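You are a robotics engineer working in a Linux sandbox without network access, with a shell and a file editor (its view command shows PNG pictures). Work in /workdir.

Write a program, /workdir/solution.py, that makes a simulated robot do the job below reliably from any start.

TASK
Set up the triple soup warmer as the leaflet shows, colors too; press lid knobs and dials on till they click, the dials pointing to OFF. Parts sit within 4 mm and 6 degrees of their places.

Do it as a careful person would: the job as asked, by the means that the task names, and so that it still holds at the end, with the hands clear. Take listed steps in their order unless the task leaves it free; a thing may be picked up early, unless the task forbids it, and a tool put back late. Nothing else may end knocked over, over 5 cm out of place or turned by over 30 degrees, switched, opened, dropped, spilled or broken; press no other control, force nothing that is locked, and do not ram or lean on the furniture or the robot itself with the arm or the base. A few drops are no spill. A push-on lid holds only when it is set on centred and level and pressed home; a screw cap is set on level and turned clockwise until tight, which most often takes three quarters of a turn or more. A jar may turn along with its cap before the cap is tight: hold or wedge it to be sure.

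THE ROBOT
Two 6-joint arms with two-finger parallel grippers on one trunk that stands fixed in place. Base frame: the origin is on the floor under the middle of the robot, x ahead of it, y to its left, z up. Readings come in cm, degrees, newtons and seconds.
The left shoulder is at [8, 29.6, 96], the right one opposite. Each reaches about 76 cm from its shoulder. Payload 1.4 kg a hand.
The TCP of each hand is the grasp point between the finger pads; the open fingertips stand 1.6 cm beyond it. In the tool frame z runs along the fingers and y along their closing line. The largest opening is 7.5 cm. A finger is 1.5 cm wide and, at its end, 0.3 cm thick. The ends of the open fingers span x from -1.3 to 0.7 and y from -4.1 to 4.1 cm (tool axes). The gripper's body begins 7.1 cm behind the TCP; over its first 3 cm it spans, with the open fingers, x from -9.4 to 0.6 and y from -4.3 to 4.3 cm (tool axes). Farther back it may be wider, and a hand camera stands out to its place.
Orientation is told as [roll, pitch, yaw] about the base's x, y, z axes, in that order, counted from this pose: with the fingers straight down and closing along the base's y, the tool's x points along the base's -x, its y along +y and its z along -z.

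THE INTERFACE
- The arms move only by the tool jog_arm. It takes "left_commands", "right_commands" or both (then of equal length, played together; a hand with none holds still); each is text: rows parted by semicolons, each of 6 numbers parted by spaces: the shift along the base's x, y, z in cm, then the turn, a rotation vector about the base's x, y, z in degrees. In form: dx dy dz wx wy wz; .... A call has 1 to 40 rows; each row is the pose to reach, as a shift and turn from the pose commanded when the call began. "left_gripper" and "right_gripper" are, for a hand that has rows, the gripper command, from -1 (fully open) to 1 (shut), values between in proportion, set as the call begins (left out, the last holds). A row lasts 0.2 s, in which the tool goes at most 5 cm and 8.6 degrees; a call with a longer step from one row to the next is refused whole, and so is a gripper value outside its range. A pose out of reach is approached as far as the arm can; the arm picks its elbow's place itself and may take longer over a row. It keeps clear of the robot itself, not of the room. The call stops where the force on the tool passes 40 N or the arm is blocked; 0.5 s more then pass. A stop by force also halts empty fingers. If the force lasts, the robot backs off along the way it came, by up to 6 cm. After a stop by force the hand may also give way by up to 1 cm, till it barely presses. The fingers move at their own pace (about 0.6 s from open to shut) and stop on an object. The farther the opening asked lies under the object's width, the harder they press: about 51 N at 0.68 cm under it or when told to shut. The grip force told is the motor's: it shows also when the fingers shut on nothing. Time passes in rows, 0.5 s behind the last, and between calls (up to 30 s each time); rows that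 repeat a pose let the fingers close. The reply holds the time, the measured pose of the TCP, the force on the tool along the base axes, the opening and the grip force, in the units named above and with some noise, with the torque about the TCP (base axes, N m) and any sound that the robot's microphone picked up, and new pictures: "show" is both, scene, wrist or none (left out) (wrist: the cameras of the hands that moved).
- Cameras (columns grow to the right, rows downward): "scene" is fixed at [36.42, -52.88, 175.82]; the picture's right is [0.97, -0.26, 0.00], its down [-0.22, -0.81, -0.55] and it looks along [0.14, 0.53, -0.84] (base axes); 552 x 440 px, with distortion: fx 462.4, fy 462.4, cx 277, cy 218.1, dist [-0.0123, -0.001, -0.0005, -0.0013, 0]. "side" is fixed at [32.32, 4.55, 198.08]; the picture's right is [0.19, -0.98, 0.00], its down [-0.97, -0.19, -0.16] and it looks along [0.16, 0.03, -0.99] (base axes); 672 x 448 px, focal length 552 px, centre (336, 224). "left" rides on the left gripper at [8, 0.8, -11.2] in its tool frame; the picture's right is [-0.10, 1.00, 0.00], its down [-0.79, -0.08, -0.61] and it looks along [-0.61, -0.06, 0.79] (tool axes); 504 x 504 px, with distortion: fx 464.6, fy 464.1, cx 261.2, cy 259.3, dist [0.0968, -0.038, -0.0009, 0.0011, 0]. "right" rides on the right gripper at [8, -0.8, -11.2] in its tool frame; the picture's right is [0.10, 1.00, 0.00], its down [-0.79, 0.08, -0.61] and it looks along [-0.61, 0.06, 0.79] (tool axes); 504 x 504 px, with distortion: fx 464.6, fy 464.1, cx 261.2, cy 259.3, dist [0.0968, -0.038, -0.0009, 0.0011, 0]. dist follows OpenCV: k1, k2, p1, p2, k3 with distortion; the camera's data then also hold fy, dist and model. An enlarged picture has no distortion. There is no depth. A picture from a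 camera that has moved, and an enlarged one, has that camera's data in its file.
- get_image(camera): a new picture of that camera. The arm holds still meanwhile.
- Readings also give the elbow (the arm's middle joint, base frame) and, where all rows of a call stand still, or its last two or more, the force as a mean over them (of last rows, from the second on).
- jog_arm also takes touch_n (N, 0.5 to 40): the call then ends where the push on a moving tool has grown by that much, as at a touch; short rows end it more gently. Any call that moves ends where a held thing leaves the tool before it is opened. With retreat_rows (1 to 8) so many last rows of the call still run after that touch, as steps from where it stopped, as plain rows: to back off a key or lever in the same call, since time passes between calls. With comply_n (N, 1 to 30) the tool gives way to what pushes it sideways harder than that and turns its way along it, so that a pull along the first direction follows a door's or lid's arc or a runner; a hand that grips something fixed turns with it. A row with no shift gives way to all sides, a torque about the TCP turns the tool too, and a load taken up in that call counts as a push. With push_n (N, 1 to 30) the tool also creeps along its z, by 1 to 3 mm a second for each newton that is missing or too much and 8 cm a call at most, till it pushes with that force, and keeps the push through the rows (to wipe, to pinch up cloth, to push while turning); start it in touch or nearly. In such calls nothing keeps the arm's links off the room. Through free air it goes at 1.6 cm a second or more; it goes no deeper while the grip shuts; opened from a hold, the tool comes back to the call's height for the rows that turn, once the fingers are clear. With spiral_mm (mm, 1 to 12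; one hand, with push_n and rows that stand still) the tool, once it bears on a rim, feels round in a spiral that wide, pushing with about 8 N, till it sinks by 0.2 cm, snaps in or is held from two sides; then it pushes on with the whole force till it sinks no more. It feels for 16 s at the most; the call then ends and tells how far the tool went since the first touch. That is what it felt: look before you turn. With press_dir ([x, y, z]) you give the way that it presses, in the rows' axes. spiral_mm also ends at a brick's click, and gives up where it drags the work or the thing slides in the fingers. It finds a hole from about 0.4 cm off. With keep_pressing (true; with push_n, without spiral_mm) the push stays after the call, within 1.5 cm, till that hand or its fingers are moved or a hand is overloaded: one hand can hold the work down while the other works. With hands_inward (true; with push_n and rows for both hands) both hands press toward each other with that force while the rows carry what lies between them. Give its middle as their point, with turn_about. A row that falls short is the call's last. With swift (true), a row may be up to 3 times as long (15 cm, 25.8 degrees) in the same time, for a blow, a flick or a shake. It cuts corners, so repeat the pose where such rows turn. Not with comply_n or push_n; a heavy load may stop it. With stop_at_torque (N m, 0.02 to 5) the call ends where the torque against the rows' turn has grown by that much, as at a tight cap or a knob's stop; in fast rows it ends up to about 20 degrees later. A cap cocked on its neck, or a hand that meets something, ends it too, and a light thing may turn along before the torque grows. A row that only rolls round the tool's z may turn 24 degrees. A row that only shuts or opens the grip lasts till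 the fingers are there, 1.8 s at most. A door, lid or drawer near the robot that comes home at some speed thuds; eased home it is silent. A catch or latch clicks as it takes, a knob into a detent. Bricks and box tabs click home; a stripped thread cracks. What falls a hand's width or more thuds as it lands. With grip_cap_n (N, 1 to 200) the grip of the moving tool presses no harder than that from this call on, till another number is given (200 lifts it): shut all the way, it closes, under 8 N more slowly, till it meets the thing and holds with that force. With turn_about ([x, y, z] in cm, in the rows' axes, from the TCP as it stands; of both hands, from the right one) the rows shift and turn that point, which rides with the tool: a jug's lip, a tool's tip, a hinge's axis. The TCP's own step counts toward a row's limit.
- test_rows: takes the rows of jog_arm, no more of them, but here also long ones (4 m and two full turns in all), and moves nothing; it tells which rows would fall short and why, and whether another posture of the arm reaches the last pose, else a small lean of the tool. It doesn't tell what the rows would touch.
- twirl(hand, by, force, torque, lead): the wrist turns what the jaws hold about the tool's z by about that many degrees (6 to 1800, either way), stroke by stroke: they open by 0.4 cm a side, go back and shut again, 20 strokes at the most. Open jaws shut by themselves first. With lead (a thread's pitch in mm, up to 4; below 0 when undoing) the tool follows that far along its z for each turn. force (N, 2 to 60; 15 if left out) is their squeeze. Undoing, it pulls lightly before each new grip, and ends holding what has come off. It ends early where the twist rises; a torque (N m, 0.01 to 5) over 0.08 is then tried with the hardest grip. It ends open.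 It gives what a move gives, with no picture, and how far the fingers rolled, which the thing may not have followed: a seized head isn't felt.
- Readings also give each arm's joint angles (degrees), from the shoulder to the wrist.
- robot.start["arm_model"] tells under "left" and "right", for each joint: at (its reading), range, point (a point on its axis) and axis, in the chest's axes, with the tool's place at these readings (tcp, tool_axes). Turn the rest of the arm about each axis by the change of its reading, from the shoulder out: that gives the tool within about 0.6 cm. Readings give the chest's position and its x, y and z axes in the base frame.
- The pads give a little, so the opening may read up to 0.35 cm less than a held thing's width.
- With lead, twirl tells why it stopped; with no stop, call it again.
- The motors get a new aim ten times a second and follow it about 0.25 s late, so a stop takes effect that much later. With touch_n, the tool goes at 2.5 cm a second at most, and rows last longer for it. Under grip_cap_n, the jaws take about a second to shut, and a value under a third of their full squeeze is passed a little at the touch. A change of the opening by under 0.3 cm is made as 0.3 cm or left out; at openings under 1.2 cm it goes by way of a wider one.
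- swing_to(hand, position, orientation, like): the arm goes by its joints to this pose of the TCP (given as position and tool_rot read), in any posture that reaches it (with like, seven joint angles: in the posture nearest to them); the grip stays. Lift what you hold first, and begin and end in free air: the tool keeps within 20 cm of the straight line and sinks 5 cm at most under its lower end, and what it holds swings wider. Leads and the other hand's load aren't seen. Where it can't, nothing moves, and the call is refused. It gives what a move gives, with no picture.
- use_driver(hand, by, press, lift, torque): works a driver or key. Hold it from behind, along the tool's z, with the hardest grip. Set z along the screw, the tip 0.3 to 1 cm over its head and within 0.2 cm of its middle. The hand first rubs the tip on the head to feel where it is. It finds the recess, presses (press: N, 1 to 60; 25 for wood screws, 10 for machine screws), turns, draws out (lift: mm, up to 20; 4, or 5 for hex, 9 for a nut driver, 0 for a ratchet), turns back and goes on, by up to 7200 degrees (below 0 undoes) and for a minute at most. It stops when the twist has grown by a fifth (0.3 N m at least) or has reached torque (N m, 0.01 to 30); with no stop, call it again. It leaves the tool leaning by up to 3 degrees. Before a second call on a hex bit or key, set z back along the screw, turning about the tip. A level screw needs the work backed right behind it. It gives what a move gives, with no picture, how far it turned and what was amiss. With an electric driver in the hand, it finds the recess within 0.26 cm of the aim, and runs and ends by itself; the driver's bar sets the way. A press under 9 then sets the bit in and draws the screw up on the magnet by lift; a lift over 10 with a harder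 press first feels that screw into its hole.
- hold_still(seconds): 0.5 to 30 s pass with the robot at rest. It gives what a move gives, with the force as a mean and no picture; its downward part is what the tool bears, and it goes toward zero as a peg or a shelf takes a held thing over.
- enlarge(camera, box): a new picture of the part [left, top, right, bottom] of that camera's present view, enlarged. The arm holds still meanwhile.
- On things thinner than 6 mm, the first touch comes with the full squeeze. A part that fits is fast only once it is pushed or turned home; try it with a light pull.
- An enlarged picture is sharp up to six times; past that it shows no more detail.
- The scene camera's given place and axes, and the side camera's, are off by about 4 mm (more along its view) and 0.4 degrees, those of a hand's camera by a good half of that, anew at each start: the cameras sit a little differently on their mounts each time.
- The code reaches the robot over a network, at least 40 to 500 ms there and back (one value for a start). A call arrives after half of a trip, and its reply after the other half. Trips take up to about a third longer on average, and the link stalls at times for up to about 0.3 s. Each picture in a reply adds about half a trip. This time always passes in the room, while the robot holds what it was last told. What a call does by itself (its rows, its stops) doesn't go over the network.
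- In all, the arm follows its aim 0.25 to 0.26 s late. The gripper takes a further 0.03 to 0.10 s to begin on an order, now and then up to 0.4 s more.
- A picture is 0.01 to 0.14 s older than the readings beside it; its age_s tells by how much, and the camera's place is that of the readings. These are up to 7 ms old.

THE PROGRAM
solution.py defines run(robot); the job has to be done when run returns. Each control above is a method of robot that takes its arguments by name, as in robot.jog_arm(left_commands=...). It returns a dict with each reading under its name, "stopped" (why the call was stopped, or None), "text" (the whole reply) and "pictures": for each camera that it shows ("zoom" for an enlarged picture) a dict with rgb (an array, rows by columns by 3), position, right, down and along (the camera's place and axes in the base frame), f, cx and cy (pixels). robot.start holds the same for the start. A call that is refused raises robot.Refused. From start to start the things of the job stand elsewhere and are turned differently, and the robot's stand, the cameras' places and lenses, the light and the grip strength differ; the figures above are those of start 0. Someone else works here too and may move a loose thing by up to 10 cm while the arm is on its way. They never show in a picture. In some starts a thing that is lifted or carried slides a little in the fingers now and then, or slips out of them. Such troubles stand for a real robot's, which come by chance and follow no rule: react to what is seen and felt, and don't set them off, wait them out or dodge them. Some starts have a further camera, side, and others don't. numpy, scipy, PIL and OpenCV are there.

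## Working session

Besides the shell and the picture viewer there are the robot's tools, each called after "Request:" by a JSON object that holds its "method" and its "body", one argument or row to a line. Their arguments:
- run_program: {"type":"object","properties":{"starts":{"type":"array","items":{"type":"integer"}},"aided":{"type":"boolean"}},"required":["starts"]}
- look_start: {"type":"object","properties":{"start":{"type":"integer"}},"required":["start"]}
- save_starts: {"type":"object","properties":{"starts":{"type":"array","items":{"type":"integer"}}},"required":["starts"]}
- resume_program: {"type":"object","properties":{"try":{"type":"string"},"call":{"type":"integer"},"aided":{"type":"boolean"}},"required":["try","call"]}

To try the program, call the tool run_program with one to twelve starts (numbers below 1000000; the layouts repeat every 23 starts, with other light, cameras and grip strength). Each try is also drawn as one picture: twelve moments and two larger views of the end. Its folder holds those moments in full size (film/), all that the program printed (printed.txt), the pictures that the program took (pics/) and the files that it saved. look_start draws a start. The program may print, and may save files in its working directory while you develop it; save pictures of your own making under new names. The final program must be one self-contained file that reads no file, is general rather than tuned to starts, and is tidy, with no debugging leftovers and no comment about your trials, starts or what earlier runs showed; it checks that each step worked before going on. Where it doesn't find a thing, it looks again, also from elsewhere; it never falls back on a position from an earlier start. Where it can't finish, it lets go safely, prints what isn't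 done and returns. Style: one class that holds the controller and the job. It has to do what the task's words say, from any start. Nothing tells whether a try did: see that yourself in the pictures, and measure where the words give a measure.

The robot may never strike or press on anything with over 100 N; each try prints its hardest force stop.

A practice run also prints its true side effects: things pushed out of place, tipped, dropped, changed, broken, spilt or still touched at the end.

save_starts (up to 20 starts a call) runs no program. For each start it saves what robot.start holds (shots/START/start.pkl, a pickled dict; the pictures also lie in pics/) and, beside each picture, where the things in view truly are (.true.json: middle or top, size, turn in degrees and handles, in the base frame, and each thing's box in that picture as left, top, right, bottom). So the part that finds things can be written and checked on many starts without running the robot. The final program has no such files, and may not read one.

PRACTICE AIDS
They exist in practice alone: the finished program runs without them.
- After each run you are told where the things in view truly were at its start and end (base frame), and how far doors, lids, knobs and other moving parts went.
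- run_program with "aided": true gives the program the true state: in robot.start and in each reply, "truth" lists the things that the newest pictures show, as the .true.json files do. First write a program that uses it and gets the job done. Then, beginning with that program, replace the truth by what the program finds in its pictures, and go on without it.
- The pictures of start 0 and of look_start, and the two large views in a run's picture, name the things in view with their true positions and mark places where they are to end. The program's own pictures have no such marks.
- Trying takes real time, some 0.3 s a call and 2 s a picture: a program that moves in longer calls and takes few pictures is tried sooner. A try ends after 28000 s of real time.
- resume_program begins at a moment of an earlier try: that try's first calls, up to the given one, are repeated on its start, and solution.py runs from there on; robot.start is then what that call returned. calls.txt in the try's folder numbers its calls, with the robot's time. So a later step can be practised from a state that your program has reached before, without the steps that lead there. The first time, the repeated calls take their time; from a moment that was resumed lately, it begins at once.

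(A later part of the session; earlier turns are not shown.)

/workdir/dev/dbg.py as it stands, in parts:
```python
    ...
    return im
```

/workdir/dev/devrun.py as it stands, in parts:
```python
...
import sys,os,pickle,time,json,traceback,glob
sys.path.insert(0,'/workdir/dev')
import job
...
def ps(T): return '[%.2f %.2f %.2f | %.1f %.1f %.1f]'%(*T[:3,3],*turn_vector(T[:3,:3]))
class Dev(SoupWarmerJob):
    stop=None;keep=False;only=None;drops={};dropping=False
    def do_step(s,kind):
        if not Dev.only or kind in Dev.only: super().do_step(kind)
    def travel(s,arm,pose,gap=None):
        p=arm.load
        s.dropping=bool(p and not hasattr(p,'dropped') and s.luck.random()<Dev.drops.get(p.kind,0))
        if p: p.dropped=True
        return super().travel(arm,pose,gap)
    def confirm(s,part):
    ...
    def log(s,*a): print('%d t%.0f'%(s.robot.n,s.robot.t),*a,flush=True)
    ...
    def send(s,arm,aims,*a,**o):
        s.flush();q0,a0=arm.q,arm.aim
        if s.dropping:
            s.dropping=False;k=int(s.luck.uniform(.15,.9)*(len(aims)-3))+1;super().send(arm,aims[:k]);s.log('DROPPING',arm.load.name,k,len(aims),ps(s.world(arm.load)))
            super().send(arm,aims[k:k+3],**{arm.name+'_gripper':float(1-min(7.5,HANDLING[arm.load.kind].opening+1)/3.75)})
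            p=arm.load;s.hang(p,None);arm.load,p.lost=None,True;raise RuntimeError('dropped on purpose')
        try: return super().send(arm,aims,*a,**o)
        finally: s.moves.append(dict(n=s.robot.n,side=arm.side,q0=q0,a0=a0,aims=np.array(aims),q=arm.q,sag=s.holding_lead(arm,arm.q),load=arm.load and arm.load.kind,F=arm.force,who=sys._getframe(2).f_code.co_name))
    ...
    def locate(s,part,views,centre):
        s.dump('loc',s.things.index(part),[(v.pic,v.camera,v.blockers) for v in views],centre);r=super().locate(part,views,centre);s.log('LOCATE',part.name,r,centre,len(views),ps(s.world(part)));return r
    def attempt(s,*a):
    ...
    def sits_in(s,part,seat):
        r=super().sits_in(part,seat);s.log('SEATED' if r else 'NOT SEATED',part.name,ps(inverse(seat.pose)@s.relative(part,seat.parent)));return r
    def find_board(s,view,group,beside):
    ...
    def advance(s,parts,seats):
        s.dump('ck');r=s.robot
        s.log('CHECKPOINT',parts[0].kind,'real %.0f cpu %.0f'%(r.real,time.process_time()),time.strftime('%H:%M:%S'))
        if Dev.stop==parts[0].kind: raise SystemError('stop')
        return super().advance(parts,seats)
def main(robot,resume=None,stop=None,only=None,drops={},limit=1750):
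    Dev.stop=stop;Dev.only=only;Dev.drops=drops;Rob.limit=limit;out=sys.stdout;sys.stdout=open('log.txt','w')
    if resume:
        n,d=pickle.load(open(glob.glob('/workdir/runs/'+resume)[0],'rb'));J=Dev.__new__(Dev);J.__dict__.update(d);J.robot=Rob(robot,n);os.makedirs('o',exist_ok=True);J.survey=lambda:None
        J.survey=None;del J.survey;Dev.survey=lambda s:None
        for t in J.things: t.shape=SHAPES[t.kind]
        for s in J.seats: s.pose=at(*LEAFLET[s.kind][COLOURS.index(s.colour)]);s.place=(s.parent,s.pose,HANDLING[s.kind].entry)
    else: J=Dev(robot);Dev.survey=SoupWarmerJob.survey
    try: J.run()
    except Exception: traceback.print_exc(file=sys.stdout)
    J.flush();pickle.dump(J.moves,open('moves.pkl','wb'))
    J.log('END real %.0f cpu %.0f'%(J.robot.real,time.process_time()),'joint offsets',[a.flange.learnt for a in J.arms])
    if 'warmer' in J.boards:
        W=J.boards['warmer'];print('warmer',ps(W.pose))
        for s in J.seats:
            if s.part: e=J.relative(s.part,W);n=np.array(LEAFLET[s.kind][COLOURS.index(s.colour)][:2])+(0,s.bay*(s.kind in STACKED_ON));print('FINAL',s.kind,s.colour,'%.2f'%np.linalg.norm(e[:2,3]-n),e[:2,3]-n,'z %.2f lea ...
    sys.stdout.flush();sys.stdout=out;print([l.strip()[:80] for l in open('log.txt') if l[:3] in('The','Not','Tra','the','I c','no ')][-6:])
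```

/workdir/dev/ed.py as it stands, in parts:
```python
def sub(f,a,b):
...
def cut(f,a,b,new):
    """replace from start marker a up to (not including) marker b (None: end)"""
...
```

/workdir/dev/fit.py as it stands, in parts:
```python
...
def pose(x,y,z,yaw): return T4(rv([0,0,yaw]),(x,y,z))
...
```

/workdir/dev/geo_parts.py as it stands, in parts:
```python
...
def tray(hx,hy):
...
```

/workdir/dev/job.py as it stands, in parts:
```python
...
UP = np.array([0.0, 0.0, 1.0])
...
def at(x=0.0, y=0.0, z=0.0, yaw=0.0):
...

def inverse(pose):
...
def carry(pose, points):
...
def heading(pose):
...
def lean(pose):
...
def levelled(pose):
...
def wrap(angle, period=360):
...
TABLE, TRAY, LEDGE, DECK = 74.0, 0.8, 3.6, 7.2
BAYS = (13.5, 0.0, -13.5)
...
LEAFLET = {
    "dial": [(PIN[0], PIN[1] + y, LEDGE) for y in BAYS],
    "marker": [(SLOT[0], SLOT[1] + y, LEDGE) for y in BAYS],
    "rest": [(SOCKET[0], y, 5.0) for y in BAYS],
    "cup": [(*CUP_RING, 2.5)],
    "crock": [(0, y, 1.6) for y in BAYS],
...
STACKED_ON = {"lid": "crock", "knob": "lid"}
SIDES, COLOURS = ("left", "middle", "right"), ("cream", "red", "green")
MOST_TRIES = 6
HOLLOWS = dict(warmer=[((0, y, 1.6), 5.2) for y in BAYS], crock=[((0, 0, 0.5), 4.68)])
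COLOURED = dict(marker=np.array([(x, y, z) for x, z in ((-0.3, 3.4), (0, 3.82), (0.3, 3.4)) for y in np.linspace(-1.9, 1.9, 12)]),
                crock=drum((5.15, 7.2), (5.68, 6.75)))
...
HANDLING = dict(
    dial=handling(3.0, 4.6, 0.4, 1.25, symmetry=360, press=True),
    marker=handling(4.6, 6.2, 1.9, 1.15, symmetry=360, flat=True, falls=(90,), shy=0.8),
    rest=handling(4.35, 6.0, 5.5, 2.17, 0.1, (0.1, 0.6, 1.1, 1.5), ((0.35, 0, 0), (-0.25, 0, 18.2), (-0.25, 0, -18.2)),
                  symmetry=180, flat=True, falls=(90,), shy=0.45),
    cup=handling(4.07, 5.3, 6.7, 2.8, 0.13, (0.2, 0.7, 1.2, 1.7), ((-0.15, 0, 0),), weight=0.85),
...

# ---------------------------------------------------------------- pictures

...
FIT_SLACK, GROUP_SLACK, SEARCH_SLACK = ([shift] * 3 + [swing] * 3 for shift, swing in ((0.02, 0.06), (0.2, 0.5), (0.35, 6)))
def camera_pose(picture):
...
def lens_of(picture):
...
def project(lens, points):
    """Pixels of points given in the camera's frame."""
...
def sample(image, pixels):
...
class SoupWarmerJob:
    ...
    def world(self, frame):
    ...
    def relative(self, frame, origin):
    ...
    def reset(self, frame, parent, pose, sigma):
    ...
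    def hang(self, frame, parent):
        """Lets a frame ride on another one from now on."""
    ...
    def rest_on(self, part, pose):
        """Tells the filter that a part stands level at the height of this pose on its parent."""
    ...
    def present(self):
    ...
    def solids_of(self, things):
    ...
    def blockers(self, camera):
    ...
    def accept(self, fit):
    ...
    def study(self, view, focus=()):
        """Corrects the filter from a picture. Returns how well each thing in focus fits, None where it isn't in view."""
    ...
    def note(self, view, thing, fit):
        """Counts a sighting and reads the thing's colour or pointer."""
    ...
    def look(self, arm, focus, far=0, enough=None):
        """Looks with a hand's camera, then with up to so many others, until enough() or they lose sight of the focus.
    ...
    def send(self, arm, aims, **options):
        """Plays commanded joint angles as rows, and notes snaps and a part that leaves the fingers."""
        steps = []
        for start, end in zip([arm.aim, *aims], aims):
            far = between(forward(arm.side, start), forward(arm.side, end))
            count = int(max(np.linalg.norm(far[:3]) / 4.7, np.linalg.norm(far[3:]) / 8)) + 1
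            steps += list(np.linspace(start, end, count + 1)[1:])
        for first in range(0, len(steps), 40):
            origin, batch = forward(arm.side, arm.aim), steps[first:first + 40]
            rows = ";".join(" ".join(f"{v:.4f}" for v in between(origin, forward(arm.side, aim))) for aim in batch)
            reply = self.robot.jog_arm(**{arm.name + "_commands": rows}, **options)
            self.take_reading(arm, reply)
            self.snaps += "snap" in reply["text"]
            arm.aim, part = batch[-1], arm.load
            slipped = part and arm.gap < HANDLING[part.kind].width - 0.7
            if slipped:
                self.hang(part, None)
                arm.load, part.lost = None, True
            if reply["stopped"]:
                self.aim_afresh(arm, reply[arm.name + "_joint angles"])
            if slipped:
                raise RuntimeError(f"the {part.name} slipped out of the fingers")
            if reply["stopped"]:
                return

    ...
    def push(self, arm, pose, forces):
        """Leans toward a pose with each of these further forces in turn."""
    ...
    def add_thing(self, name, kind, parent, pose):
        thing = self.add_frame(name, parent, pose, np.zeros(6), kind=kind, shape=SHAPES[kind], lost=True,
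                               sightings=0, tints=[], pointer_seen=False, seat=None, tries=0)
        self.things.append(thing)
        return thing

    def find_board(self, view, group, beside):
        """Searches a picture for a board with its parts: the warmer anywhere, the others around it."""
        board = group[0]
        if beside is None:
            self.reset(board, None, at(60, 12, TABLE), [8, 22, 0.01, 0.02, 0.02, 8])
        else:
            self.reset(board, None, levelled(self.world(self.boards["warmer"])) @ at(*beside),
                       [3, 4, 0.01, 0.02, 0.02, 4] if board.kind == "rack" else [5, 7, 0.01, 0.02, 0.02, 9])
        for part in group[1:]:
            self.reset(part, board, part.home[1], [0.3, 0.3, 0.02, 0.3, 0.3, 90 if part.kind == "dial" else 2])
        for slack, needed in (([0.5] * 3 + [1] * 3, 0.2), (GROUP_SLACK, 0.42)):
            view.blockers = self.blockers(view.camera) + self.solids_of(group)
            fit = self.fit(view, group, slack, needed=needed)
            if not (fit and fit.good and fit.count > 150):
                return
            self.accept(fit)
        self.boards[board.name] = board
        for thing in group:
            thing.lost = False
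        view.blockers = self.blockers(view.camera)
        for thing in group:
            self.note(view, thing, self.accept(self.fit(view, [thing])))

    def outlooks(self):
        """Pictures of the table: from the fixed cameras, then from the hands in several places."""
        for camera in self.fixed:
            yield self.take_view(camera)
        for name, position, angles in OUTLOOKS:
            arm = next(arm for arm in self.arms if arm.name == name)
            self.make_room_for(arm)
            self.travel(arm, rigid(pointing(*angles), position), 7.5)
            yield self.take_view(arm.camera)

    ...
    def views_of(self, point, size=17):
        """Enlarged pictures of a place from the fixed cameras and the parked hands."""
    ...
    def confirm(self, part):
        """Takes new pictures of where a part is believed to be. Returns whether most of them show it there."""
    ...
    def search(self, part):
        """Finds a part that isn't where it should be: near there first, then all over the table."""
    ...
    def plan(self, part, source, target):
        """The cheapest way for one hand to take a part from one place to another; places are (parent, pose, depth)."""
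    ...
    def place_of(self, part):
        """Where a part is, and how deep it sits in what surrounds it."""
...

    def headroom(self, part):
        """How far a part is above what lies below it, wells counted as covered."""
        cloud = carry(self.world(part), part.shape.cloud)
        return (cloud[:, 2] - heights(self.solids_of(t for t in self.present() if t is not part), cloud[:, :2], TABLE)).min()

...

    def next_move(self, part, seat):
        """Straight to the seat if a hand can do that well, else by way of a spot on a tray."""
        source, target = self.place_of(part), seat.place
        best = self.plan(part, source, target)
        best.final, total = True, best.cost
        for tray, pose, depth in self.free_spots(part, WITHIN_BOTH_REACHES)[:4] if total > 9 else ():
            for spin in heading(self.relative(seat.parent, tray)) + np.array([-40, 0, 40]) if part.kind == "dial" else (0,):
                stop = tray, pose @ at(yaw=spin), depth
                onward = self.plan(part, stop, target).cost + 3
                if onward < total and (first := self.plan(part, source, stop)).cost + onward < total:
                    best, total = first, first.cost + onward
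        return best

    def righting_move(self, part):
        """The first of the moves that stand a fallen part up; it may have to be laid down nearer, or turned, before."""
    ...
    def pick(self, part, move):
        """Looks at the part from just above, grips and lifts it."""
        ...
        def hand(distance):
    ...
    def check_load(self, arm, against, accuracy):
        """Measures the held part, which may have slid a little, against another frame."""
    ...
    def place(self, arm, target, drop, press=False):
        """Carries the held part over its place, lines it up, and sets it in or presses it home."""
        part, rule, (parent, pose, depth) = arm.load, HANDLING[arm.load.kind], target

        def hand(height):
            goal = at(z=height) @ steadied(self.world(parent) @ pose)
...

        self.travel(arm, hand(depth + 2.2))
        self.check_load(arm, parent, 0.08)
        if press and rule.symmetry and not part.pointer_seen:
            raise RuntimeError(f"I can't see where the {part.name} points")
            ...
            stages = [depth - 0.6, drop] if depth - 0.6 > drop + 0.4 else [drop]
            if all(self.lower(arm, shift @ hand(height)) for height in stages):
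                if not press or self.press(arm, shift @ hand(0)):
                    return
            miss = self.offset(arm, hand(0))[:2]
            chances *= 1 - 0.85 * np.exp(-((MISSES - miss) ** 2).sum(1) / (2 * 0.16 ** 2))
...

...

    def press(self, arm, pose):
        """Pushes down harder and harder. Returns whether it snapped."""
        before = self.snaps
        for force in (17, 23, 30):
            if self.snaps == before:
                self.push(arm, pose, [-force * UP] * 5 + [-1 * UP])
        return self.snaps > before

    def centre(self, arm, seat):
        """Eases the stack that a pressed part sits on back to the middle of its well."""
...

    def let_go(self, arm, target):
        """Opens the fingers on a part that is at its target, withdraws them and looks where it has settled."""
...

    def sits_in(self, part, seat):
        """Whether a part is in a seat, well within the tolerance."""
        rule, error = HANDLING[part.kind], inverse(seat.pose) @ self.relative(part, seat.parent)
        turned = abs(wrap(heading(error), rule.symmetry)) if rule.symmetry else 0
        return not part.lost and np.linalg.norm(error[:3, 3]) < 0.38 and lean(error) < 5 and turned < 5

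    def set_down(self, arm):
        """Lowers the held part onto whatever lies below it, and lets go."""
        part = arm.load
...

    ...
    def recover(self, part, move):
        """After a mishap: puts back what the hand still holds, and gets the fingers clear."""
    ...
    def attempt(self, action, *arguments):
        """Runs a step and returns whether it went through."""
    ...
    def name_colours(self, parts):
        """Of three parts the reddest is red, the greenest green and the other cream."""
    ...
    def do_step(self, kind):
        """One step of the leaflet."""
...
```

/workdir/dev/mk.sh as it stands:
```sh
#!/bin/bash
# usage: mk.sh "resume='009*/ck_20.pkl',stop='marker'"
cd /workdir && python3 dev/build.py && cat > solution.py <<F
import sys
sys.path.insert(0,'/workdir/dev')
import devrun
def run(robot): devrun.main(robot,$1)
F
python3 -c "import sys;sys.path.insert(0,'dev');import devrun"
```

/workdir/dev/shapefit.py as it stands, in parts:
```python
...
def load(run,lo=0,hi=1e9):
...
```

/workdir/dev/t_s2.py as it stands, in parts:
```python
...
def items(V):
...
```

View /workdir/runs/025_start24/film.png

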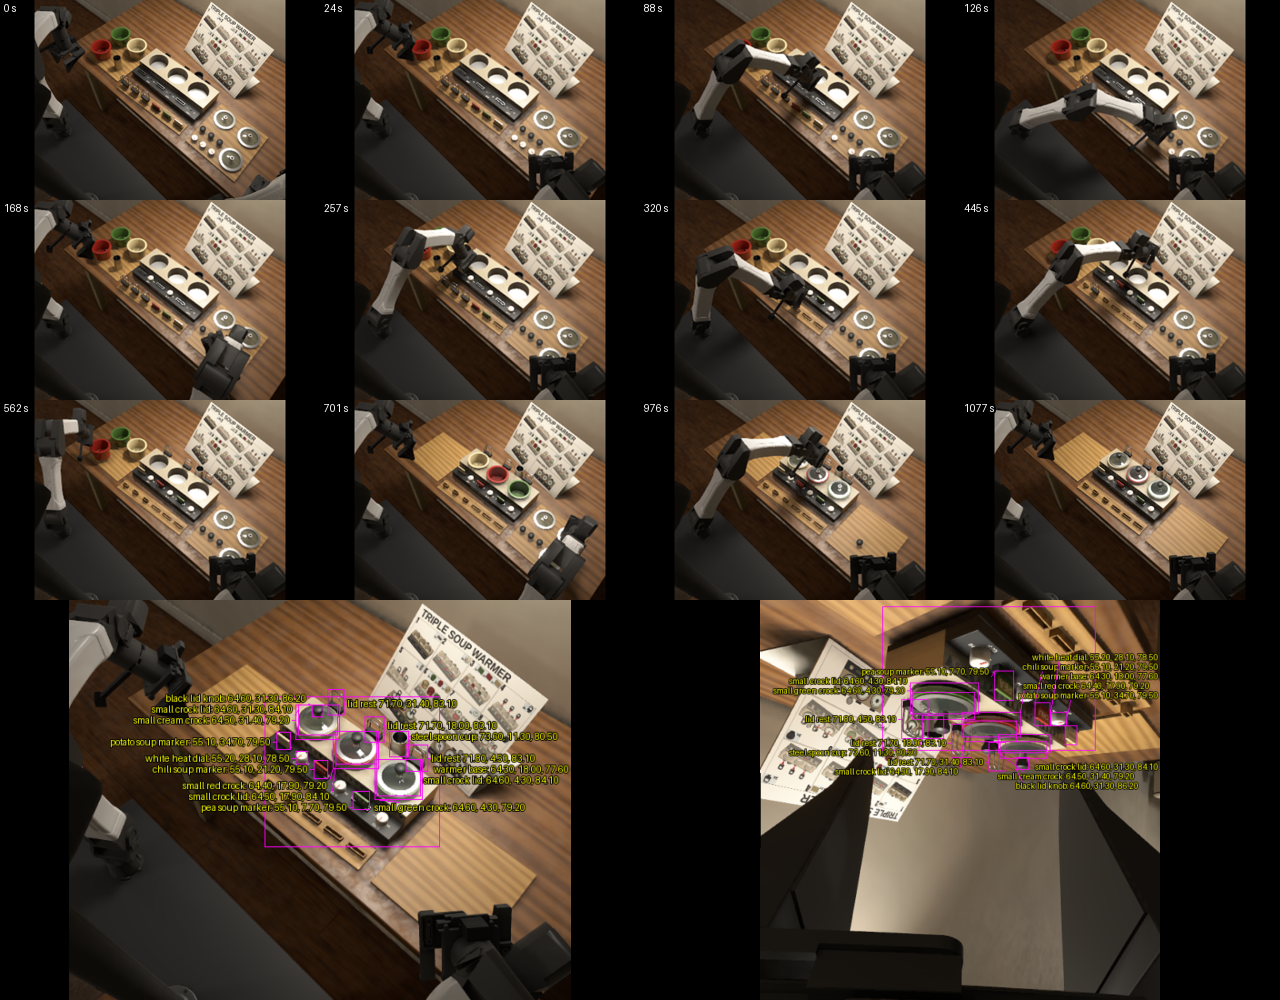

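```bash
cd /workdir; cat > dev/t_leaf.py <<'E'
import sys,pickle,json
sys.path.insert(0,'/workdir/dev')
from job import *
out=[]
for n in range(23):
    s=pickle.load(open(f'shots/{n}/start.pkl','rb'));p=s['pictures']['scene']
    T=json.load(open(f'shots/{n}/pics/000_scene.true.json'))['things'];w=[t for t in T if 'warmer' in t['name']][0]
    W=at(*w['centre'][:2],74,w['yaw']+90)
    a,b=np.meshgrid(np.linspace(27,-27,300),np.linspace(1,0,230))
    P=np.stack([16+b*19,a,b*34],-1).reshape(-1,3)
    px=project(lens_of(p),carry(inverse(camera_pose(p))@W,P)).reshape(230,300,2)
    im=sample(p['rgb'],px);cv2.putText(im,str(n),(3,20),0,.7,(255,255,0),2);out.append(im)
out.append(out[0]*0)
cv2.imwrite('v/s.png',np.vstack([np.hstack(out[i:i+6]) for i in range(0,24,6)])[...,::-1])
E
python3 dev/t_leaf.py
```

```text
(no output)
```

View /workdir/v/s.png

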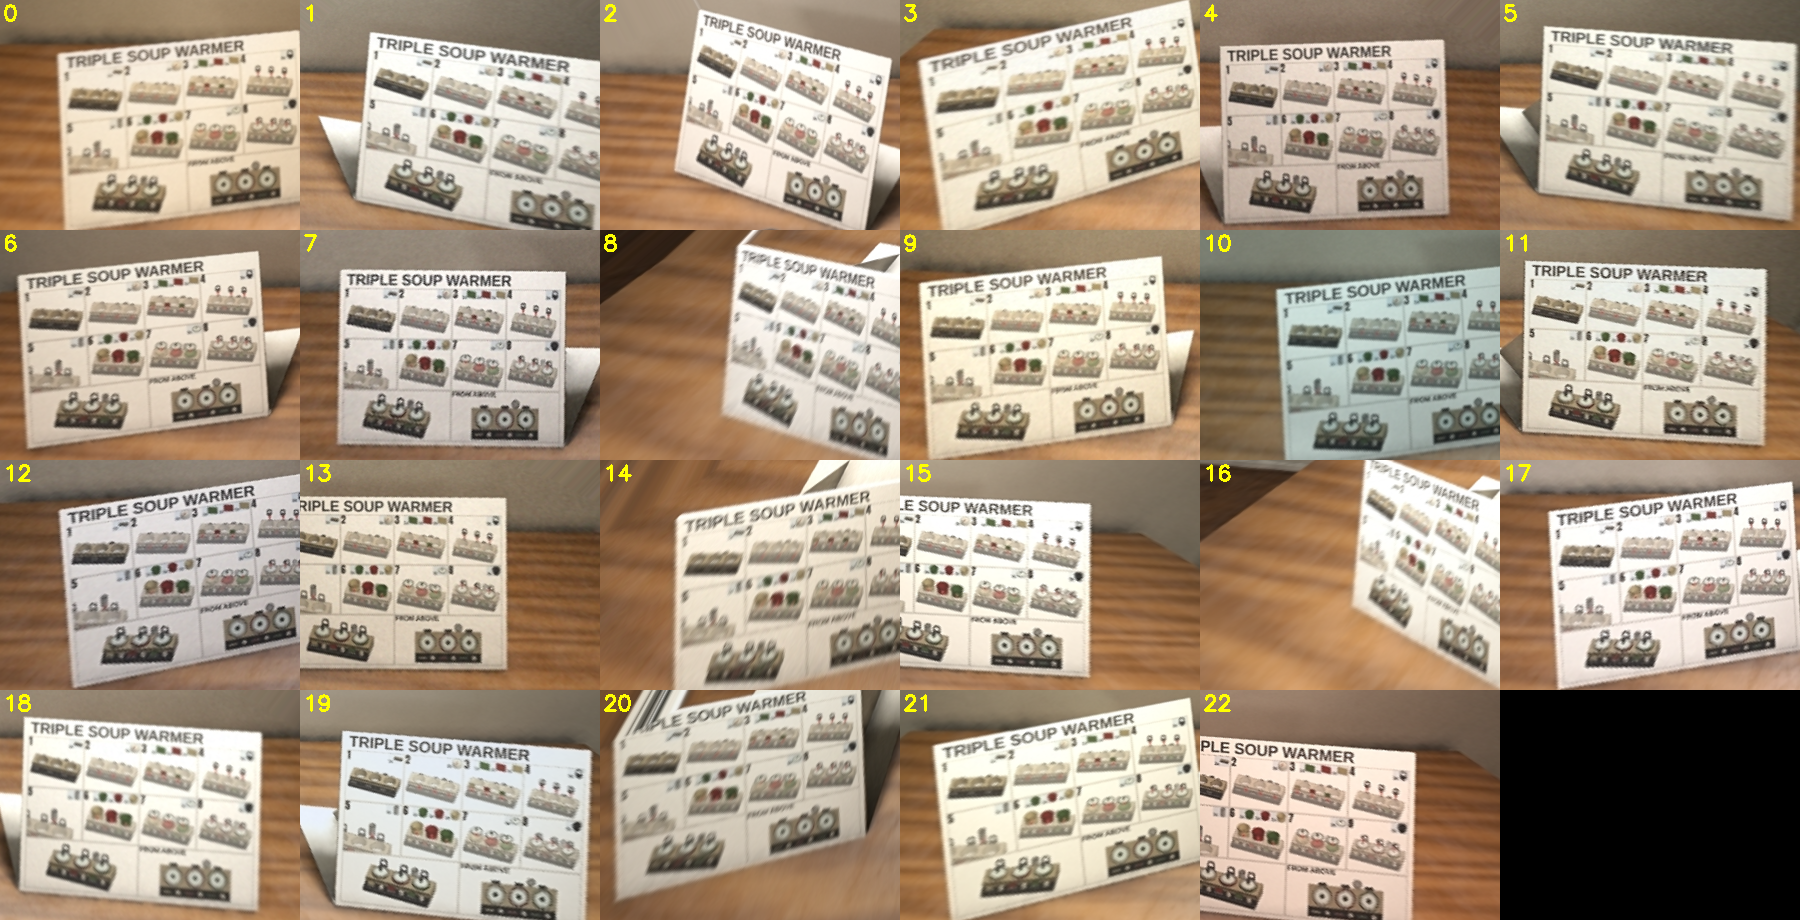

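```bash
cd /workdir; grep -l "off its place" runs/02[2-6]*/log.txt runs/02[2-6]*/printed.txt; cat dev/ed.py; grep -n "seat\.\(place\|parent\|bay\)\|snaps" src/*.py dev/t_plan.py dev/t_right.py dev/t_load.py | cut -c1-170; cat dev/t_plan.py; cat dev/t_load.py
```

```text
def sub(f,a,b):
    f='/workdir/'+f;s=open(f).read(); assert s.count(a)==1,(f,a,s.count(a)); open(f,'w').write(s.replace(a,b))
def cut(f,a,b,new):
    """replace from start marker a up to (not including) marker b (None: end)"""
    f='/workdir/'+f;s=open(f).read(); assert s.count(a)==1,(f,a,s.count(a));i=s.index(a);j=len(s) if b is None else s.index(b,i+1);open(f,'w').write(s[:i]+new+s[j:])
A,K,H,D,M,F=('src/'+n for n in('a_geometry.py','b_kit.py','c_helpers.py','d_estimate.py','e_motion.py','f_job.py'))
src/d_estimate.py:10:        self.boards, self.seats, self.snaps, self.known_costs = {}, [], 0, {}
src/e_motion.py:15:        """Plays commanded joint angles as rows, and notes snaps and a part that leaves the fingers."""
src/e_motion.py:26:            self.snaps += "snap" in reply["text"]
src/f_job.py:250:        source, target = self.place_of(part), seat.place
src/f_job.py:254:            for spin in heading(self.relative(seat.parent, tray)) + np.array([-40, 0, 40]) if part.kind == "dial" else (0,):
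src/f_job.py:388:        before = self.snaps
src/f_job.py:390:            if self.snaps == before:
src/f_job.py:392:        return self.snaps > before
src/f_job.py:398:        shift = carry(self.world(warmer), (0, seat.bay, 0)) - self.world(part)[:3, 3]
src/f_job.py:413:        rule, error = HANDLING[part.kind], inverse(seat.pose) @ self.relative(part, seat.parent)
src/f_job.py:466:                    costs[i, j] = min(self.plan(part, self.place_of(part), seat.place).cost, 30)
"""Kinematic dry run of the whole plan on the saved layouts."""
import sys,pickle,json,time,glob;sys.path.insert(0,'/workdir/dev')

from dbg import *
def truth(st):
    T={}
    for f in sorted(glob.glob(f'/workdir/shots/{st}/pics/*.true.json')):
        for t in json.load(open(f))['things']: T[t['name'],tuple(t['centre'])]=t
    return list(T.values())
class Sim(SoupWarmerJob):
    rows=0;quiet=False
    def send(s,arm,aims,**o):
        s.rows+=len(aims);arm.aim=aims[-1];s.set_read(arm,forward(arm.side,s.goal if s.goal is not None else arm.q));s.goal=None
        g=o.get(arm.name+'_gripper')
        if g is not None:
            arm.gap=(1-g)*3.75 if g<1 else s.width
            for f,side in zip(arm.fingers,(1,-1)): f.pose=at(y=side*arm.gap/2)
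    def glide(s,arm,legs,*a,**o):
        s.goal=np.atleast_2d(legs[-1])[-1] if len(legs) else arm.q;super().glide(arm,legs,*a,**o);arm.slack=np.zeros(6)
    def look(s,*a,**k): return [True]
    def press(s,*a): return True
    def review(s): pass
    def name_colours(s,p): pass
    def pick(s,part,m):
        s.width=HANDLING[part.kind].width;G=steadied(s.world(part))@m.grasp;az=lambda T:np.degrees(np.arctan2(-T[0,1],T[1,1]));P=s.world(m.target[0])@m.target[1]@m.grasp
        s.out.append('%s%s%s%.0f/%.0f'%(part.kind[:2],'' if m.final else '*',m.arm.name[0].upper(),np.degrees(np.arccos(-G[2,2])),m.cost)+('' if m.drop<.25 else 'd%.1f'%m.drop));super().pick(part,m)
    def survey(s): s.park(*s.arms)
def make(st,cls=Sim,seed=0):
    d=pickle.load(open(f'/workdir/shots/{st}/start.pkl','rb'));J=cls(Record(start=d,Refused=KeyError));J.goal=None;J.out=[];T=truth(st);rng=np.random.default_rng(st+100*seed)
    for a in J.arms: a.flange.learnt=rng.normal(size=6)*[.3,.5,.8,2.5,1,3]+[0,1,0,0,0,0];J.set_read(a,a.read)
    J.cov*=0
    get=lambda w:[t for t in T if w in t['name']]
    P=lambda t,z:at(*t['centre'][:2],z,t['yaw']+90)
    for name,(kind,beside,parts) in BOARDS.items():
        if name=='warmer': pose=P(get('warmer')[0],74)@at(.32)
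        elif name=='crock tray': pose=P(get('cup')[0],74)@at(7.2,6.8)
        elif name=='rack':
            m=get('marker');pose=at(*np.mean([t['centre'][:2] for t in m],0),74,m[0]['yaw']+90)@at(0,10.5)
        else:
            m=get('crock lid');pose=at(*np.mean([t['centre'][:2] for t in m],0),74,m[0]['yaw']+90)@at(-2.4,6.8/3)
        b=J.add_thing(name,kind,None,pose);b.lost=False;J.boards[name]=b
        for k,x,y in parts:
            p=J.add_thing(k,k,b,at(x,y,TRAY,rng.uniform(-70,70) if k=='dial' else 0));p.lost=False;p.home=b,p.pose;p.pointer_seen=True
            if k in COLOURED:
                t=min([t for t in get(k) if 'lid' not in t['name']],key=lambda t:np.linalg.norm(t['centre'][:2]-J.world(p)[:2,3]));n=t['name']
                p.colour='cream' if 'cream' in n or 'potato' in n else 'red' if 'red' in n or 'chili' in n else 'green'
    return J
if __name__=='__main__':
    for st in eval(sys.argv[1]):
        t0=time.time()
        try: J=make(st,seed=int(sys.argv[2]) if len(sys.argv)>2 else 0)
        except Exception as e: print(st,'setup',repr(e));continue
        J.run();print(st,' '.join(J.out),'rows',J.rows,'%.0fs'%(time.time()-t0),flush=True)
import sys,glob,pickle,re;sys.path.insert(0,'/workdir/dev')
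from job import *
np.set_printoptions(precision=2,suppress=True,linewidth=220)
for kind in (None,'crock','lid','cup','rest'):
    X=[[] for _ in range(6)];Y=[[] for _ in range(6)]
    for d in sorted(glob.glob('runs/%s*'%sys.argv[1])):
        txt=open(d+'/log.txt').read();blk={int(a) for a in re.findall(r'TEXT (\d+) stopped',txt)}
        for m in pickle.load(open(d+'/moves.pkl','rb')):
            if m['load']!=kind or m['who'] not in('travel','rise','move_straight') or m['n'] in blk or m['n']-1 in blk or len(m['aims'])<4: continue
            if m['who']=='move_straight' and kind: continue
            A=m['aims'];w=lead_for(m['side'],m['q'],UP);dq=m['q']-m['q0'] if m['who']!='travel' else A[-1]-A[-min(7,len(A))]
            if len(A)>6 and np.abs(A[-1]-A[-2]).max()>1e-6: continue
            for j in range(6):
                if abs(dq[j])>0.5: X[j].append([w[j],np.sign(dq[j]),1,np.sign(dq[j])*abs(w[j])]);Y[j].append((A[-1]-m['q'])[j])
    print(kind)
    for j in range(6):
        x,y=np.array(X[j]),np.array(Y[j])
        if len(y)<8: continue
        use=[0,1] if j in(1,2,3) and kind else [1,2]
        c=np.linalg.lstsq(x[:,use],y,rcond=None)[0];print('  j',j,len(y),'coef',use,c,'res %.2f'%(y-x[:,use]@c).std(),'mean w %.2f'%x[:,0].mean(),'n+',(x[:,1]>0).sum())
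```

```bash
cd /workdir; cat > dev/t_par.py <<'E'
import glob,re,sys,collections
R=collections.defaultdict(list)
for f in sorted(glob.glob('runs/02[356]*/log.txt')):
    st=0
    for l in open(f):
        if ' PICK ' in l: kind=re.search(r'PICK (?:\w+ )?(\w+) \[',l).group(1);fin='final' in l;st=0;seq=[];last=None
        elif 'grip 0 ' in l: st=1
        elif st and '  see ' in l and 'inhand' in l:
            t=int(re.search(r' t(\d+)',l).group(1))
            if last is None: last=t
            if t-last>2 and st==1: st=2;last=t
            elif t-last>1 and st==2: st=0;R[kind,fin].append((f[5:16],seq));continue
            if st==2:
                w=l.split('|')[0].split()[4:];p={'lid':'cr','knob':'li'}.get(kind,'wa') if fin else 'tr'
                c=[x for x in w[-2:] if x[:2]==p];seq.append(c[0] if c else '-')
for k,v in R.items():
    bad=[x for x in v if not any(s!='-' and '!' not in s for s in x[1])]
    print(k,len(v),len(bad),bad[:8])
E
python3 dev/t_par.py
```

```text
('dial', True) 74 0 []
('marker', True) 79 0 []
('rest', True) 76 1 [('025_start40', ['-'])]
('cup', True) 31 0 []
('crock', True) 87 2 [('026_start57', ['-', '-', '-', '-']), ('026_start57', ['-', '-', '-', '-'])]
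('lid', True) 80 0 []
('lid', False) 39 38 [('023_start10', ['-', '-', '-']), ('023_start11', ['-', '-', '-']), ('023_start12', ['-', '-', '-']), ('023_start13', ['-', '-', '-']), ('023_start13', ['-', '-', '-']), ('023_start16', ['-', '-', '-']), ('023_start16', ['-', '-', '-', '-']), ('023_start18', ['-', '-', '-'])]
('knob', True) 69 0 []
('crock', False) 5 5 [('026_start51', ['-', '-', '-', '-']), ('026_start52', ['-', '-', '-', '-']), ('026_start53', ['-', '-', '-', '-']), ('026_start54', ['-', '-', '-', '-']), ('026_start56', ['-', '-', '-', '-'])]
```

```bash
cd /workdir && cp -r src src_v2 && cd dev && cat > /tmp/e1.py <<'E'
import sys;sys.path.insert(0,'/workdir/dev')
from ed import *
sub(D,'self.boards, self.seats, self.snaps, self.known_costs = {}, [], 0, {}','self.boards, self.seats, self.known_costs = {}, leaflet_seats(), {}')
sub(M,'''            self.snaps += "snap" in reply["text"]
            arm.aim, part = batch[-1], arm.load
''','''            arm.aim, part = batch[-1], arm.load
            if part and HANDLING[part.kind].press and "snap" in reply["text"]:
                part.snapped = True
''')
sub(K,'''SIDES, COLOURS = ("left", "middle", "right"), ("cream", "red", "green")
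MOST_TRIES = 6
''','''SIDES, COLOURS, TINTS = ("left", "middle", "right"), ("cream", "red", "green"), (0.08, 0.45, -0.15)
MOST_TRIES, MOST_MOVES = 6, 70


def leaflet_seats():
    seats = []
    for kind, spots in LEAFLET.items():
        lower = [seat for seat in seats if seat.kind == STACKED_ON.get(kind)] or [None] * 3
        seats += [Record(name=f"{side} {kind}" if len(spots) > 1 else kind, kind=kind, pose=at(*spot), bay=bay,
                         colour=colour, below=below, part=None)
                  for spot, side, colour, bay, below in zip(spots, SIDES, COLOURS, BAYS, lower)]
    return seats


''')
sub(F,'sightings=0, tints=[], pointer_seen=False, seat=None, tries=0)','sightings=0, tints=[], colour=None, pointer_seen=False, seat=None, snapped=False, tries=0)')
cut(F,'    def find_board(','    def outlooks(','''    def fit_board(self, view, group):
        """Fits a board with the parts on it to a picture, coarsely and then finely. Returns whether it is there."""
        for slack, needed in (([0.5] * 3 + [1] * 3, 0.2), (GROUP_SLACK, 0.42)):
            view.blockers = self.blockers(view.camera) + self.solids_of(thing for thing in group if thing.lost)
            fit = self.fit(view, group, slack, needed=needed)
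            if not (fit and fit.good and fit.count > 150):
                return False
            self.accept(fit)
        for thing in group:
            thing.lost = False
        view.blockers = self.blockers(view.camera)
        for thing in group:
            self.note(view, thing, self.accept(self.fit(view, [thing])))
        return True

    def find_board(self, view, group, beside):
        """Searches a picture for a board with its parts: the warmer anywhere, the others around it."""
        board = group[0]
        if beside is None:
            self.reset(board, None, at(60, 12, TABLE), [8, 22, 0.01, 0.02, 0.02, 8])
        else:
            self.reset(board, None, levelled(self.world(self.boards["warmer"])) @ at(*beside),
                       [3, 4, 0.01, 0.02, 0.02, 4] if board.kind == "rack" else [5, 7, 0.01, 0.02, 0.02, 9])
        for part in group[1:]:
            self.reset(part, board, part.home[1], [0.3, 0.3, 0.02, 0.3, 0.3, 90 if part.kind == "dial" else 2])
        if self.fit_board(view, group):
            self.boards[board.name] = board

    def find_again(self, board):
        """Searches for a board that has been shifted, with the parts on it."""
        last, group = board.pose, [board] + [thing for thing in self.present() if thing.parent is board]
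        board.lost = False
        for view in self.outlooks():
            self.reset(board, None, last, [5, 5, 0.01, 0.02, 0.02, 8])
            if self.fit_board(view, group):
                return
            board.pose = last
        raise RuntimeError(f"I can't find the {board.name} again")

''')
sub(F,'''    def next_move(self, part, seat):
        """Straight to the seat if a hand can do that well, else by way of a spot on a tray."""
        source, target = self.place_of(part), seat.place
''','''    def seating_move(self, part, seat):
        """Straight to the seat if a hand can do that well, else by way of a spot on a tray."""
        source, target = self.place_of(part), self.place_in(seat)
''')
sub(F,'''            for spin in heading(self.relative(seat.parent, tray)) + np.array([-40, 0, 40]) if part.kind == "dial" else (0,):
''','''            square = heading(self.relative(target[0], tray))
            for spin in (square - 40, square, square + 40) if part.kind == "dial" else (0,):
''')
sub(F,'''    def headroom(self''','''    def place_in(self, seat):
        return seat.below.part if seat.below else self.boards["warmer"], seat.pose, HANDLING[seat.kind].entry

    def headroom(self''')
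sub(F,'''        self.check_load(arm, parent, 0.08)
        if press and''','''        sightings = parent.sightings
        self.check_load(arm, parent, 0.08)
        if depth and parent.sightings == sightings and set(self.look(None, [parent], 3)) - {None} == {False}:
            raise RuntimeError(f"the {parent.name} isn't where it was")
        if press and''')
sub(F,'''            if all(self.lower(arm, shift @ hand(height)) for height in stages):
                if not press or self.press(arm, shift @ hand(0)):
                    return
''','''            entered = all(self.lower(arm, shift @ hand(height)) for height in stages)
            if entered and press:
                self.press(arm, shift @ hand(0))
            if part.snapped or entered and not press:
                return
''')
cut(F,'    def press(self','    def centre(','''    def press(self, arm, pose):
        """Pushes down harder and harder until the held part snaps home."""
        for force in (17, 23, 30):
            if not arm.load.snapped:
                self.push(arm, pose, [-force * UP] * 5 + [-1 * UP])

''')
cut(F,'    def sits_in(','    def set_down(','''    def sits_in(self, part, seat):
        """Whether a part is in a seat that is meant for it, well within the tolerance."""
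        rule, error = HANDLING[part.kind], inverse(seat.pose) @ self.relative(part, self.place_in(seat)[0])
        turned = abs(wrap(heading(error), rule.symmetry)) if rule.symmetry else 0
        return (not part.lost and part.colour in (None, seat.colour) and part.snapped == rule.press
                and np.linalg.norm(error[:3, 3]) < 0.38 and lean(error) < 5 and turned < 5)

''')
cut(F,'    def name_colours(',None,'''    def name_colours(self, kind):
        """Shares the colours out among the parts of a kind, by how red or green they look."""
        parts = [part for part in self.things if part.kind == kind and part.tints]
        misfits = np.subtract.outer([np.median(part.tints) for part in parts], TINTS) ** 2
        for i, j in zip(*linear_sum_assignment(misfits)):
            parts[i].colour, parts[i].name = COLOURS[j], f"{COLOURS[j]} {kind}"

    def open_seats(self, kind):
        return [seat for seat in self.seats if seat.kind == kind and not seat.part and self.place_in(seat)[0]]

    def to_do(self):
        """The loose parts and the open seats of the leaflet's first step that can go on."""
        for kind in LEAFLET:
            parts = [part for part in self.things if part.kind == kind and not part.seat and part.tries < MOST_TRIES]
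            if parts and self.open_seats(kind):
                return parts, self.open_seats(kind)
        return None

    def next_move(self, parts, seats):
        """Shares the seats out among the parts, and plans for a stray one first, else for the easiest."""
        self.known_costs, costs = {}, np.full((len(parts), len(seats)), 1e4)
        for i, part in enumerate(parts):
            for j, seat in enumerate(seats):
                if part.colour in (None, seat.colour):
                    effort = min(self.plan(part, self.place_of(part), self.place_in(seat)).cost, 30)
                    costs[i, j] = effort + 10 * part.tries - 100 * (part.parent is None)
        for i, j in sorted(zip(*linear_sum_assignment(costs)), key=lambda pair: costs[pair]):
            part, seat = parts[i], seats[j]
            move = self.righting_move(part) if lean(self.world(part)) > 4 else self.seating_move(part, seat)
            if np.isfinite(move.cost) and part.colour in (None, seat.colour):
                return part, seat, move
        for part in parts:
            part.lost, part.tries = True, part.tries + 1
        raise RuntimeError(f"no hand can take the {parts[0].name} to its place")

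    def carry_out(self, part, seat, move):
        self.pick(part, move)
        self.place(move.arm, move.target, move.drop, move.final and HANDLING[part.kind].press)
        if part.snapped:
            part.seat, seat.part = seat, part
            if seat.below:
                self.attempt(self.centre, move.arm, seat)
        self.let_go(move.arm, move.target)
        if part.snapped or move.final and self.sits_in(part, seat):
            part.lost, part.seat, seat.part = False, seat, part
        if not part.lost and (part.seat or not move.final and lean(part.pose) < 4):
            self.rest_on(part, move.target[1])

    def retrieve(self, part):
        """Searches for a part, which may turn out to be in its seat, and checks that the others are undisturbed."""
        part.tries += 1 if self.attempt(self.search, part) else MOST_TRIES // 2
        seat = next((seat for seat in self.open_seats(part.kind) if self.sits_in(part, seat)), None)
        if seat:
            self.hang(part, self.place_in(seat)[0])
            part.seat, seat.part = seat, part
        self.review()

    def advance(self, parts, seats):
        """One move toward filling these seats, or the search for a part that has gone astray."""
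        for part in parts:
            if part.lost or part.snapped or part.kind in COLOURED and not part.tints:
                part.lost = True
                return self.retrieve(part)
        if parts[0].kind in COLOURED:
            self.name_colours(parts[0].kind)
        part, seat, move = self.next_move(parts, seats)
        if self.attempt(self.carry_out, part, seat, move):
            part.tries += 1 if move.final else 0.1
            return
        part.tries += 1
        self.recover(part, move)
        if not part.lost:
            self.review()

    def review(self):
        """With the hands clear, looks the warmer over and takes parts that have left their seats off the list."""
        warmer = self.boards["warmer"]
        if not self.confirm(warmer):
            self.find_again(warmer)
        for y in BAYS:
            seats = [seat for seat in self.seats if seat.part and abs(self.relative(seat.part, warmer)[1, 3] - y) < 6.9]
            views = self.views_of(carry(self.world(warmer), (-1, y, 8)), 13) if seats else ()
            results = [self.study(view, [seat.part for seat in seats]) for view in views]
            for seat, seen in zip(seats, zip(*results)):
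                part = seat.part
                part.lost = not any(seen) and seen.count(False) > 1
                if not self.sits_in(part, seat):
                    print(f"the {part.name} is off its place")
                    part.seat, seat.part = None, None

    def run(self):
        if self.attempt(self.survey):
            for _ in range(MOST_MOVES):
                if not self.to_do():
                    self.attempt(self.review)
                    if not self.to_do():
                        break
                self.attempt(self.advance, *self.to_do())
        self.attempt(self.park, *self.arms)
        undone = [f"the {seat.name}" for seat in self.seats if not seat.part]
        print("Not done: " + ", ".join(undone) if undone else "The warmer is set up.")


def run(robot):
    SoupWarmerJob(robot).run()
''')
G='dev/devrun.py'
sub(G,'''    def do_step(s,kind):
        if not Dev.only or kind in Dev.only: super().do_step(kind)
''','''    def open_seats(s,kind): return super().open_seats(kind) if not Dev.only or kind in Dev.only else []
    def review(s):
        s.log('REVIEW');return super().review()
''')
sub(G,"s.things.index(part)","[t is part for t in s.things].index(True)")
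sub(G,"s.relative(part,seat.parent)));return r","s.relative(part,s.place_in(seat)[0])));return r")
sub(G,"        for s in J.seats: s.pose=at(*LEAFLET[s.kind][COLOURS.index(s.colour)]);s.place=(s.parent,s.pose,HANDLING[s.kind].entry)\n","")
sub(G,"s.dropping=bool(p and not hasattr(p,'dropped') and","s.dropping=bool(p and not any(hasattr(t,'fell') for t in s.things if t.kind==p.kind) and not hasattr(p,'dropped') and")
sub(G,"p=arm.load;s.hang(p,None);","p=arm.load;p.fell=True;s.hang(p,None);")
sub(G,"        if Dev.stop==parts[0].kind: raise SystemError('stop')\n","""        if Dev.stop==parts[0].kind: raise SystemError('stop')
        if Dev.shove==parts[0].kind: Dev.shove=None;W=s.boards['warmer'];W.pose=W.pose@at(*s.luck.uniform(-1,1,2)*(2,7),0,s.luck.uniform(-6,6));s.log('SHOVED',ps(W.pose))
""")
sub(G,"limit=1750):\n    Dev.stop=stop;","limit=1750,shove=None):\n    Dev.shove=shove;Dev.stop=stop;")
sub(G,"stop=None;keep=False;","stop=None;shove=None;keep=False;")
T='dev/t_plan.py'
sub(T,"def press(s,*a): return True","def press(s,arm,pose): arm.load.snapped=True")
sub(T,"p.pointer_seen=True\n","p.pointer_seen=True;p.tints=[0]\n")
E
python3 /tmp/e1.py && cd .. && dev/mk.sh "" && python3 dev/t_plan.py "[4,9]"; grep -h "tints" -r dev/*.py | head -3; python3 - <<'E'
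import pickle,glob,sys
sys.path.insert(0,'/workdir/dev')
from job import *
for d in sorted(glob.glob('/workdir/runs/025*')):
    f=sorted(glob.glob(d+'/ck_*.pkl'),key=lambda s:int(s.split('_')[-1][:-4]))
    out=''
    for ff in (f[0],f[-4]):
        n,s=pickle.load(open(ff,'rb'))
        out+=' | '+' '.join('%s %s'%(k,sorted((round(float(np.median(t.tints)),2),len(t.tints)) for t in s['things'] if t.kind==k and t.tints)) for k in ('marker','crock'))
    print(d[-2:],out)
E
```

```text
The warmer is set up.
4 diL28/4 diR36/5 diL38/7 maL18/1 maL30/2 maL28/3 reL54/2 reL60/2 reL64/6d0.6 cuL62/7d1.2 crL40/2 crL56/3 crL64/4 liR56/4 liL60/6 li*R38/0 liL42/1 knL40/1 knL46/2 knL52/3 rows 2113 36s
The warmer is set up.
9 diL30/3 diR38/5 diL36/7 maL20/1 maL28/2 maL36/2 reL54/2 reL58/2 reL62/5 cuL60/6d0.7 crL38/2 crL42/2 crL58/3 liR56/4 liL60/6 li*R38/0 liL40/1 knL38/1 knL46/1 knL50/2 rows 2125 37s
                    thing.tints.append((red - green) / (red + green + 10))
                               sightings=0, tints=[], colour=None, pointer_seen=False, seat=None, snapped=False, tries=0)
        part.lost, part.tints, part.pointer_seen = False, [], False
23  | marker [(-0.04, 2), (0.06, 3), (0.27, 3)] crock [(-0.09, 4), (0.05, 5), (0.49, 4)] | marker [(-0.04, 24), (0.09, 22), (0.33, 28)] crock [(-0.04, 25), (0.07, 28), (0.39, 16)]
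24  | marker [(-0.02, 3), (0.05, 1), (0.32, 3)] crock [(-0.09, 4), (0.05, 6), (0.47, 4)] | marker [(-0.04, 28), (0.09, 21), (0.35, 29)] crock [(-0.0, 26), (0.07, 23), (0.38, 19)]
25  | marker [(-0.09, 2), (0.04, 2), (0.34, 4)] crock [(-0.07, 4), (0.03, 4), (0.38, 4)] | marker [(-0.09, 28), (0.06, 20), (0.35, 28)] crock [(-0.03, 23), (0.04, 26), (0.35, 16)]
26  | marker [(-0.11, 3), (0.05, 2), (0.37, 4)] crock [(-0.12, 4), (0.03, 5), (0.51, 4)] | marker [(-0.05, 37), (0.07, 17), (0.37, 32)] crock [(-0.07, 19), (0.05, 21), (0.43, 24)]
27  | marker [(-0.02, 2), (0.07, 2), (0.39, 2)] crock [(-0.09, 4), (0.06, 4), (0.42, 4)] | marker [(-0.04, 27), (0.08, 20), (0.38, 26)] crock [(-0.04, 25), (0.06, 22), (0.38, 21)]
28  | marker [(-0.06, 3), (0.04, 3), (0.4, 4)] crock [(-0.09, 4), (0.07, 4), (0.48, 4)] | marker [(-0.07, 32), (0.06, 22), (0.4, 27)] crock [(-0.04, 22), (0.04, 26), (0.4, 20)]
37  | marker [(-0.05, 3), (0.04, 2), (0.32, 2)] crock [(-0.12, 4), (0.04, 5), (0.45, 4)] | marker [(-0.06, 29), (0.06, 19), (0.31, 28)] crock [(-0.07, 21), (0.05, 20), (0.38, 22)]
38  | marker [(-0.0, 2), (0.06, 3), (0.14, 2)] crock [(-0.05, 4), (0.02, 5), (0.27, 4)] | marker [(-0.05, 25), (0.08, 25), (0.35, 23)] crock [(-0.03, 24), (0.06, 26), (0.36, 20)]
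39  | marker [(-0.02, 2), (0.04, 1), (0.38, 4)] crock [(-0.05, 4), (0.04, 4), (0.37, 4)] | marker [(-0.05, 28), (0.07, 21), (0.36, 31)] crock [(-0.0, 23), (0.05, 27), (0.29, 22)]
40  | marker [(-0.05, 3), (0.05, 3), (0.31, 3)] crock [(-0.11, 4), (0.02, 4), (0.43, 4)] | marker [(-0.05, 24), (0.06, 32), (0.32, 37)] crock [(-0.04, 29), (0.05, 21), (0.36, 18)]
41  | marker [(-0.08, 3), (0.07, 2), (0.3, 3)] crock [(-0.05, 4), (0.02, 4), (0.35, 4)] | marker [(-0.05, 31), (0.09, 20), (0.39, 30)] crock [(-0.03, 22), (0.06, 20), (0.41, 15)]
44  | marker [(-0.13, 2), (0.03, 3), (0.33, 2)] crock [(-0.15, 4), (0.01, 4), (0.45, 4)] | marker [(-0.09, 22), (0.03, 28), (0.35, 28)] crock [(-0.11, 30), (0.02, 27), (0.41, 23)]
```

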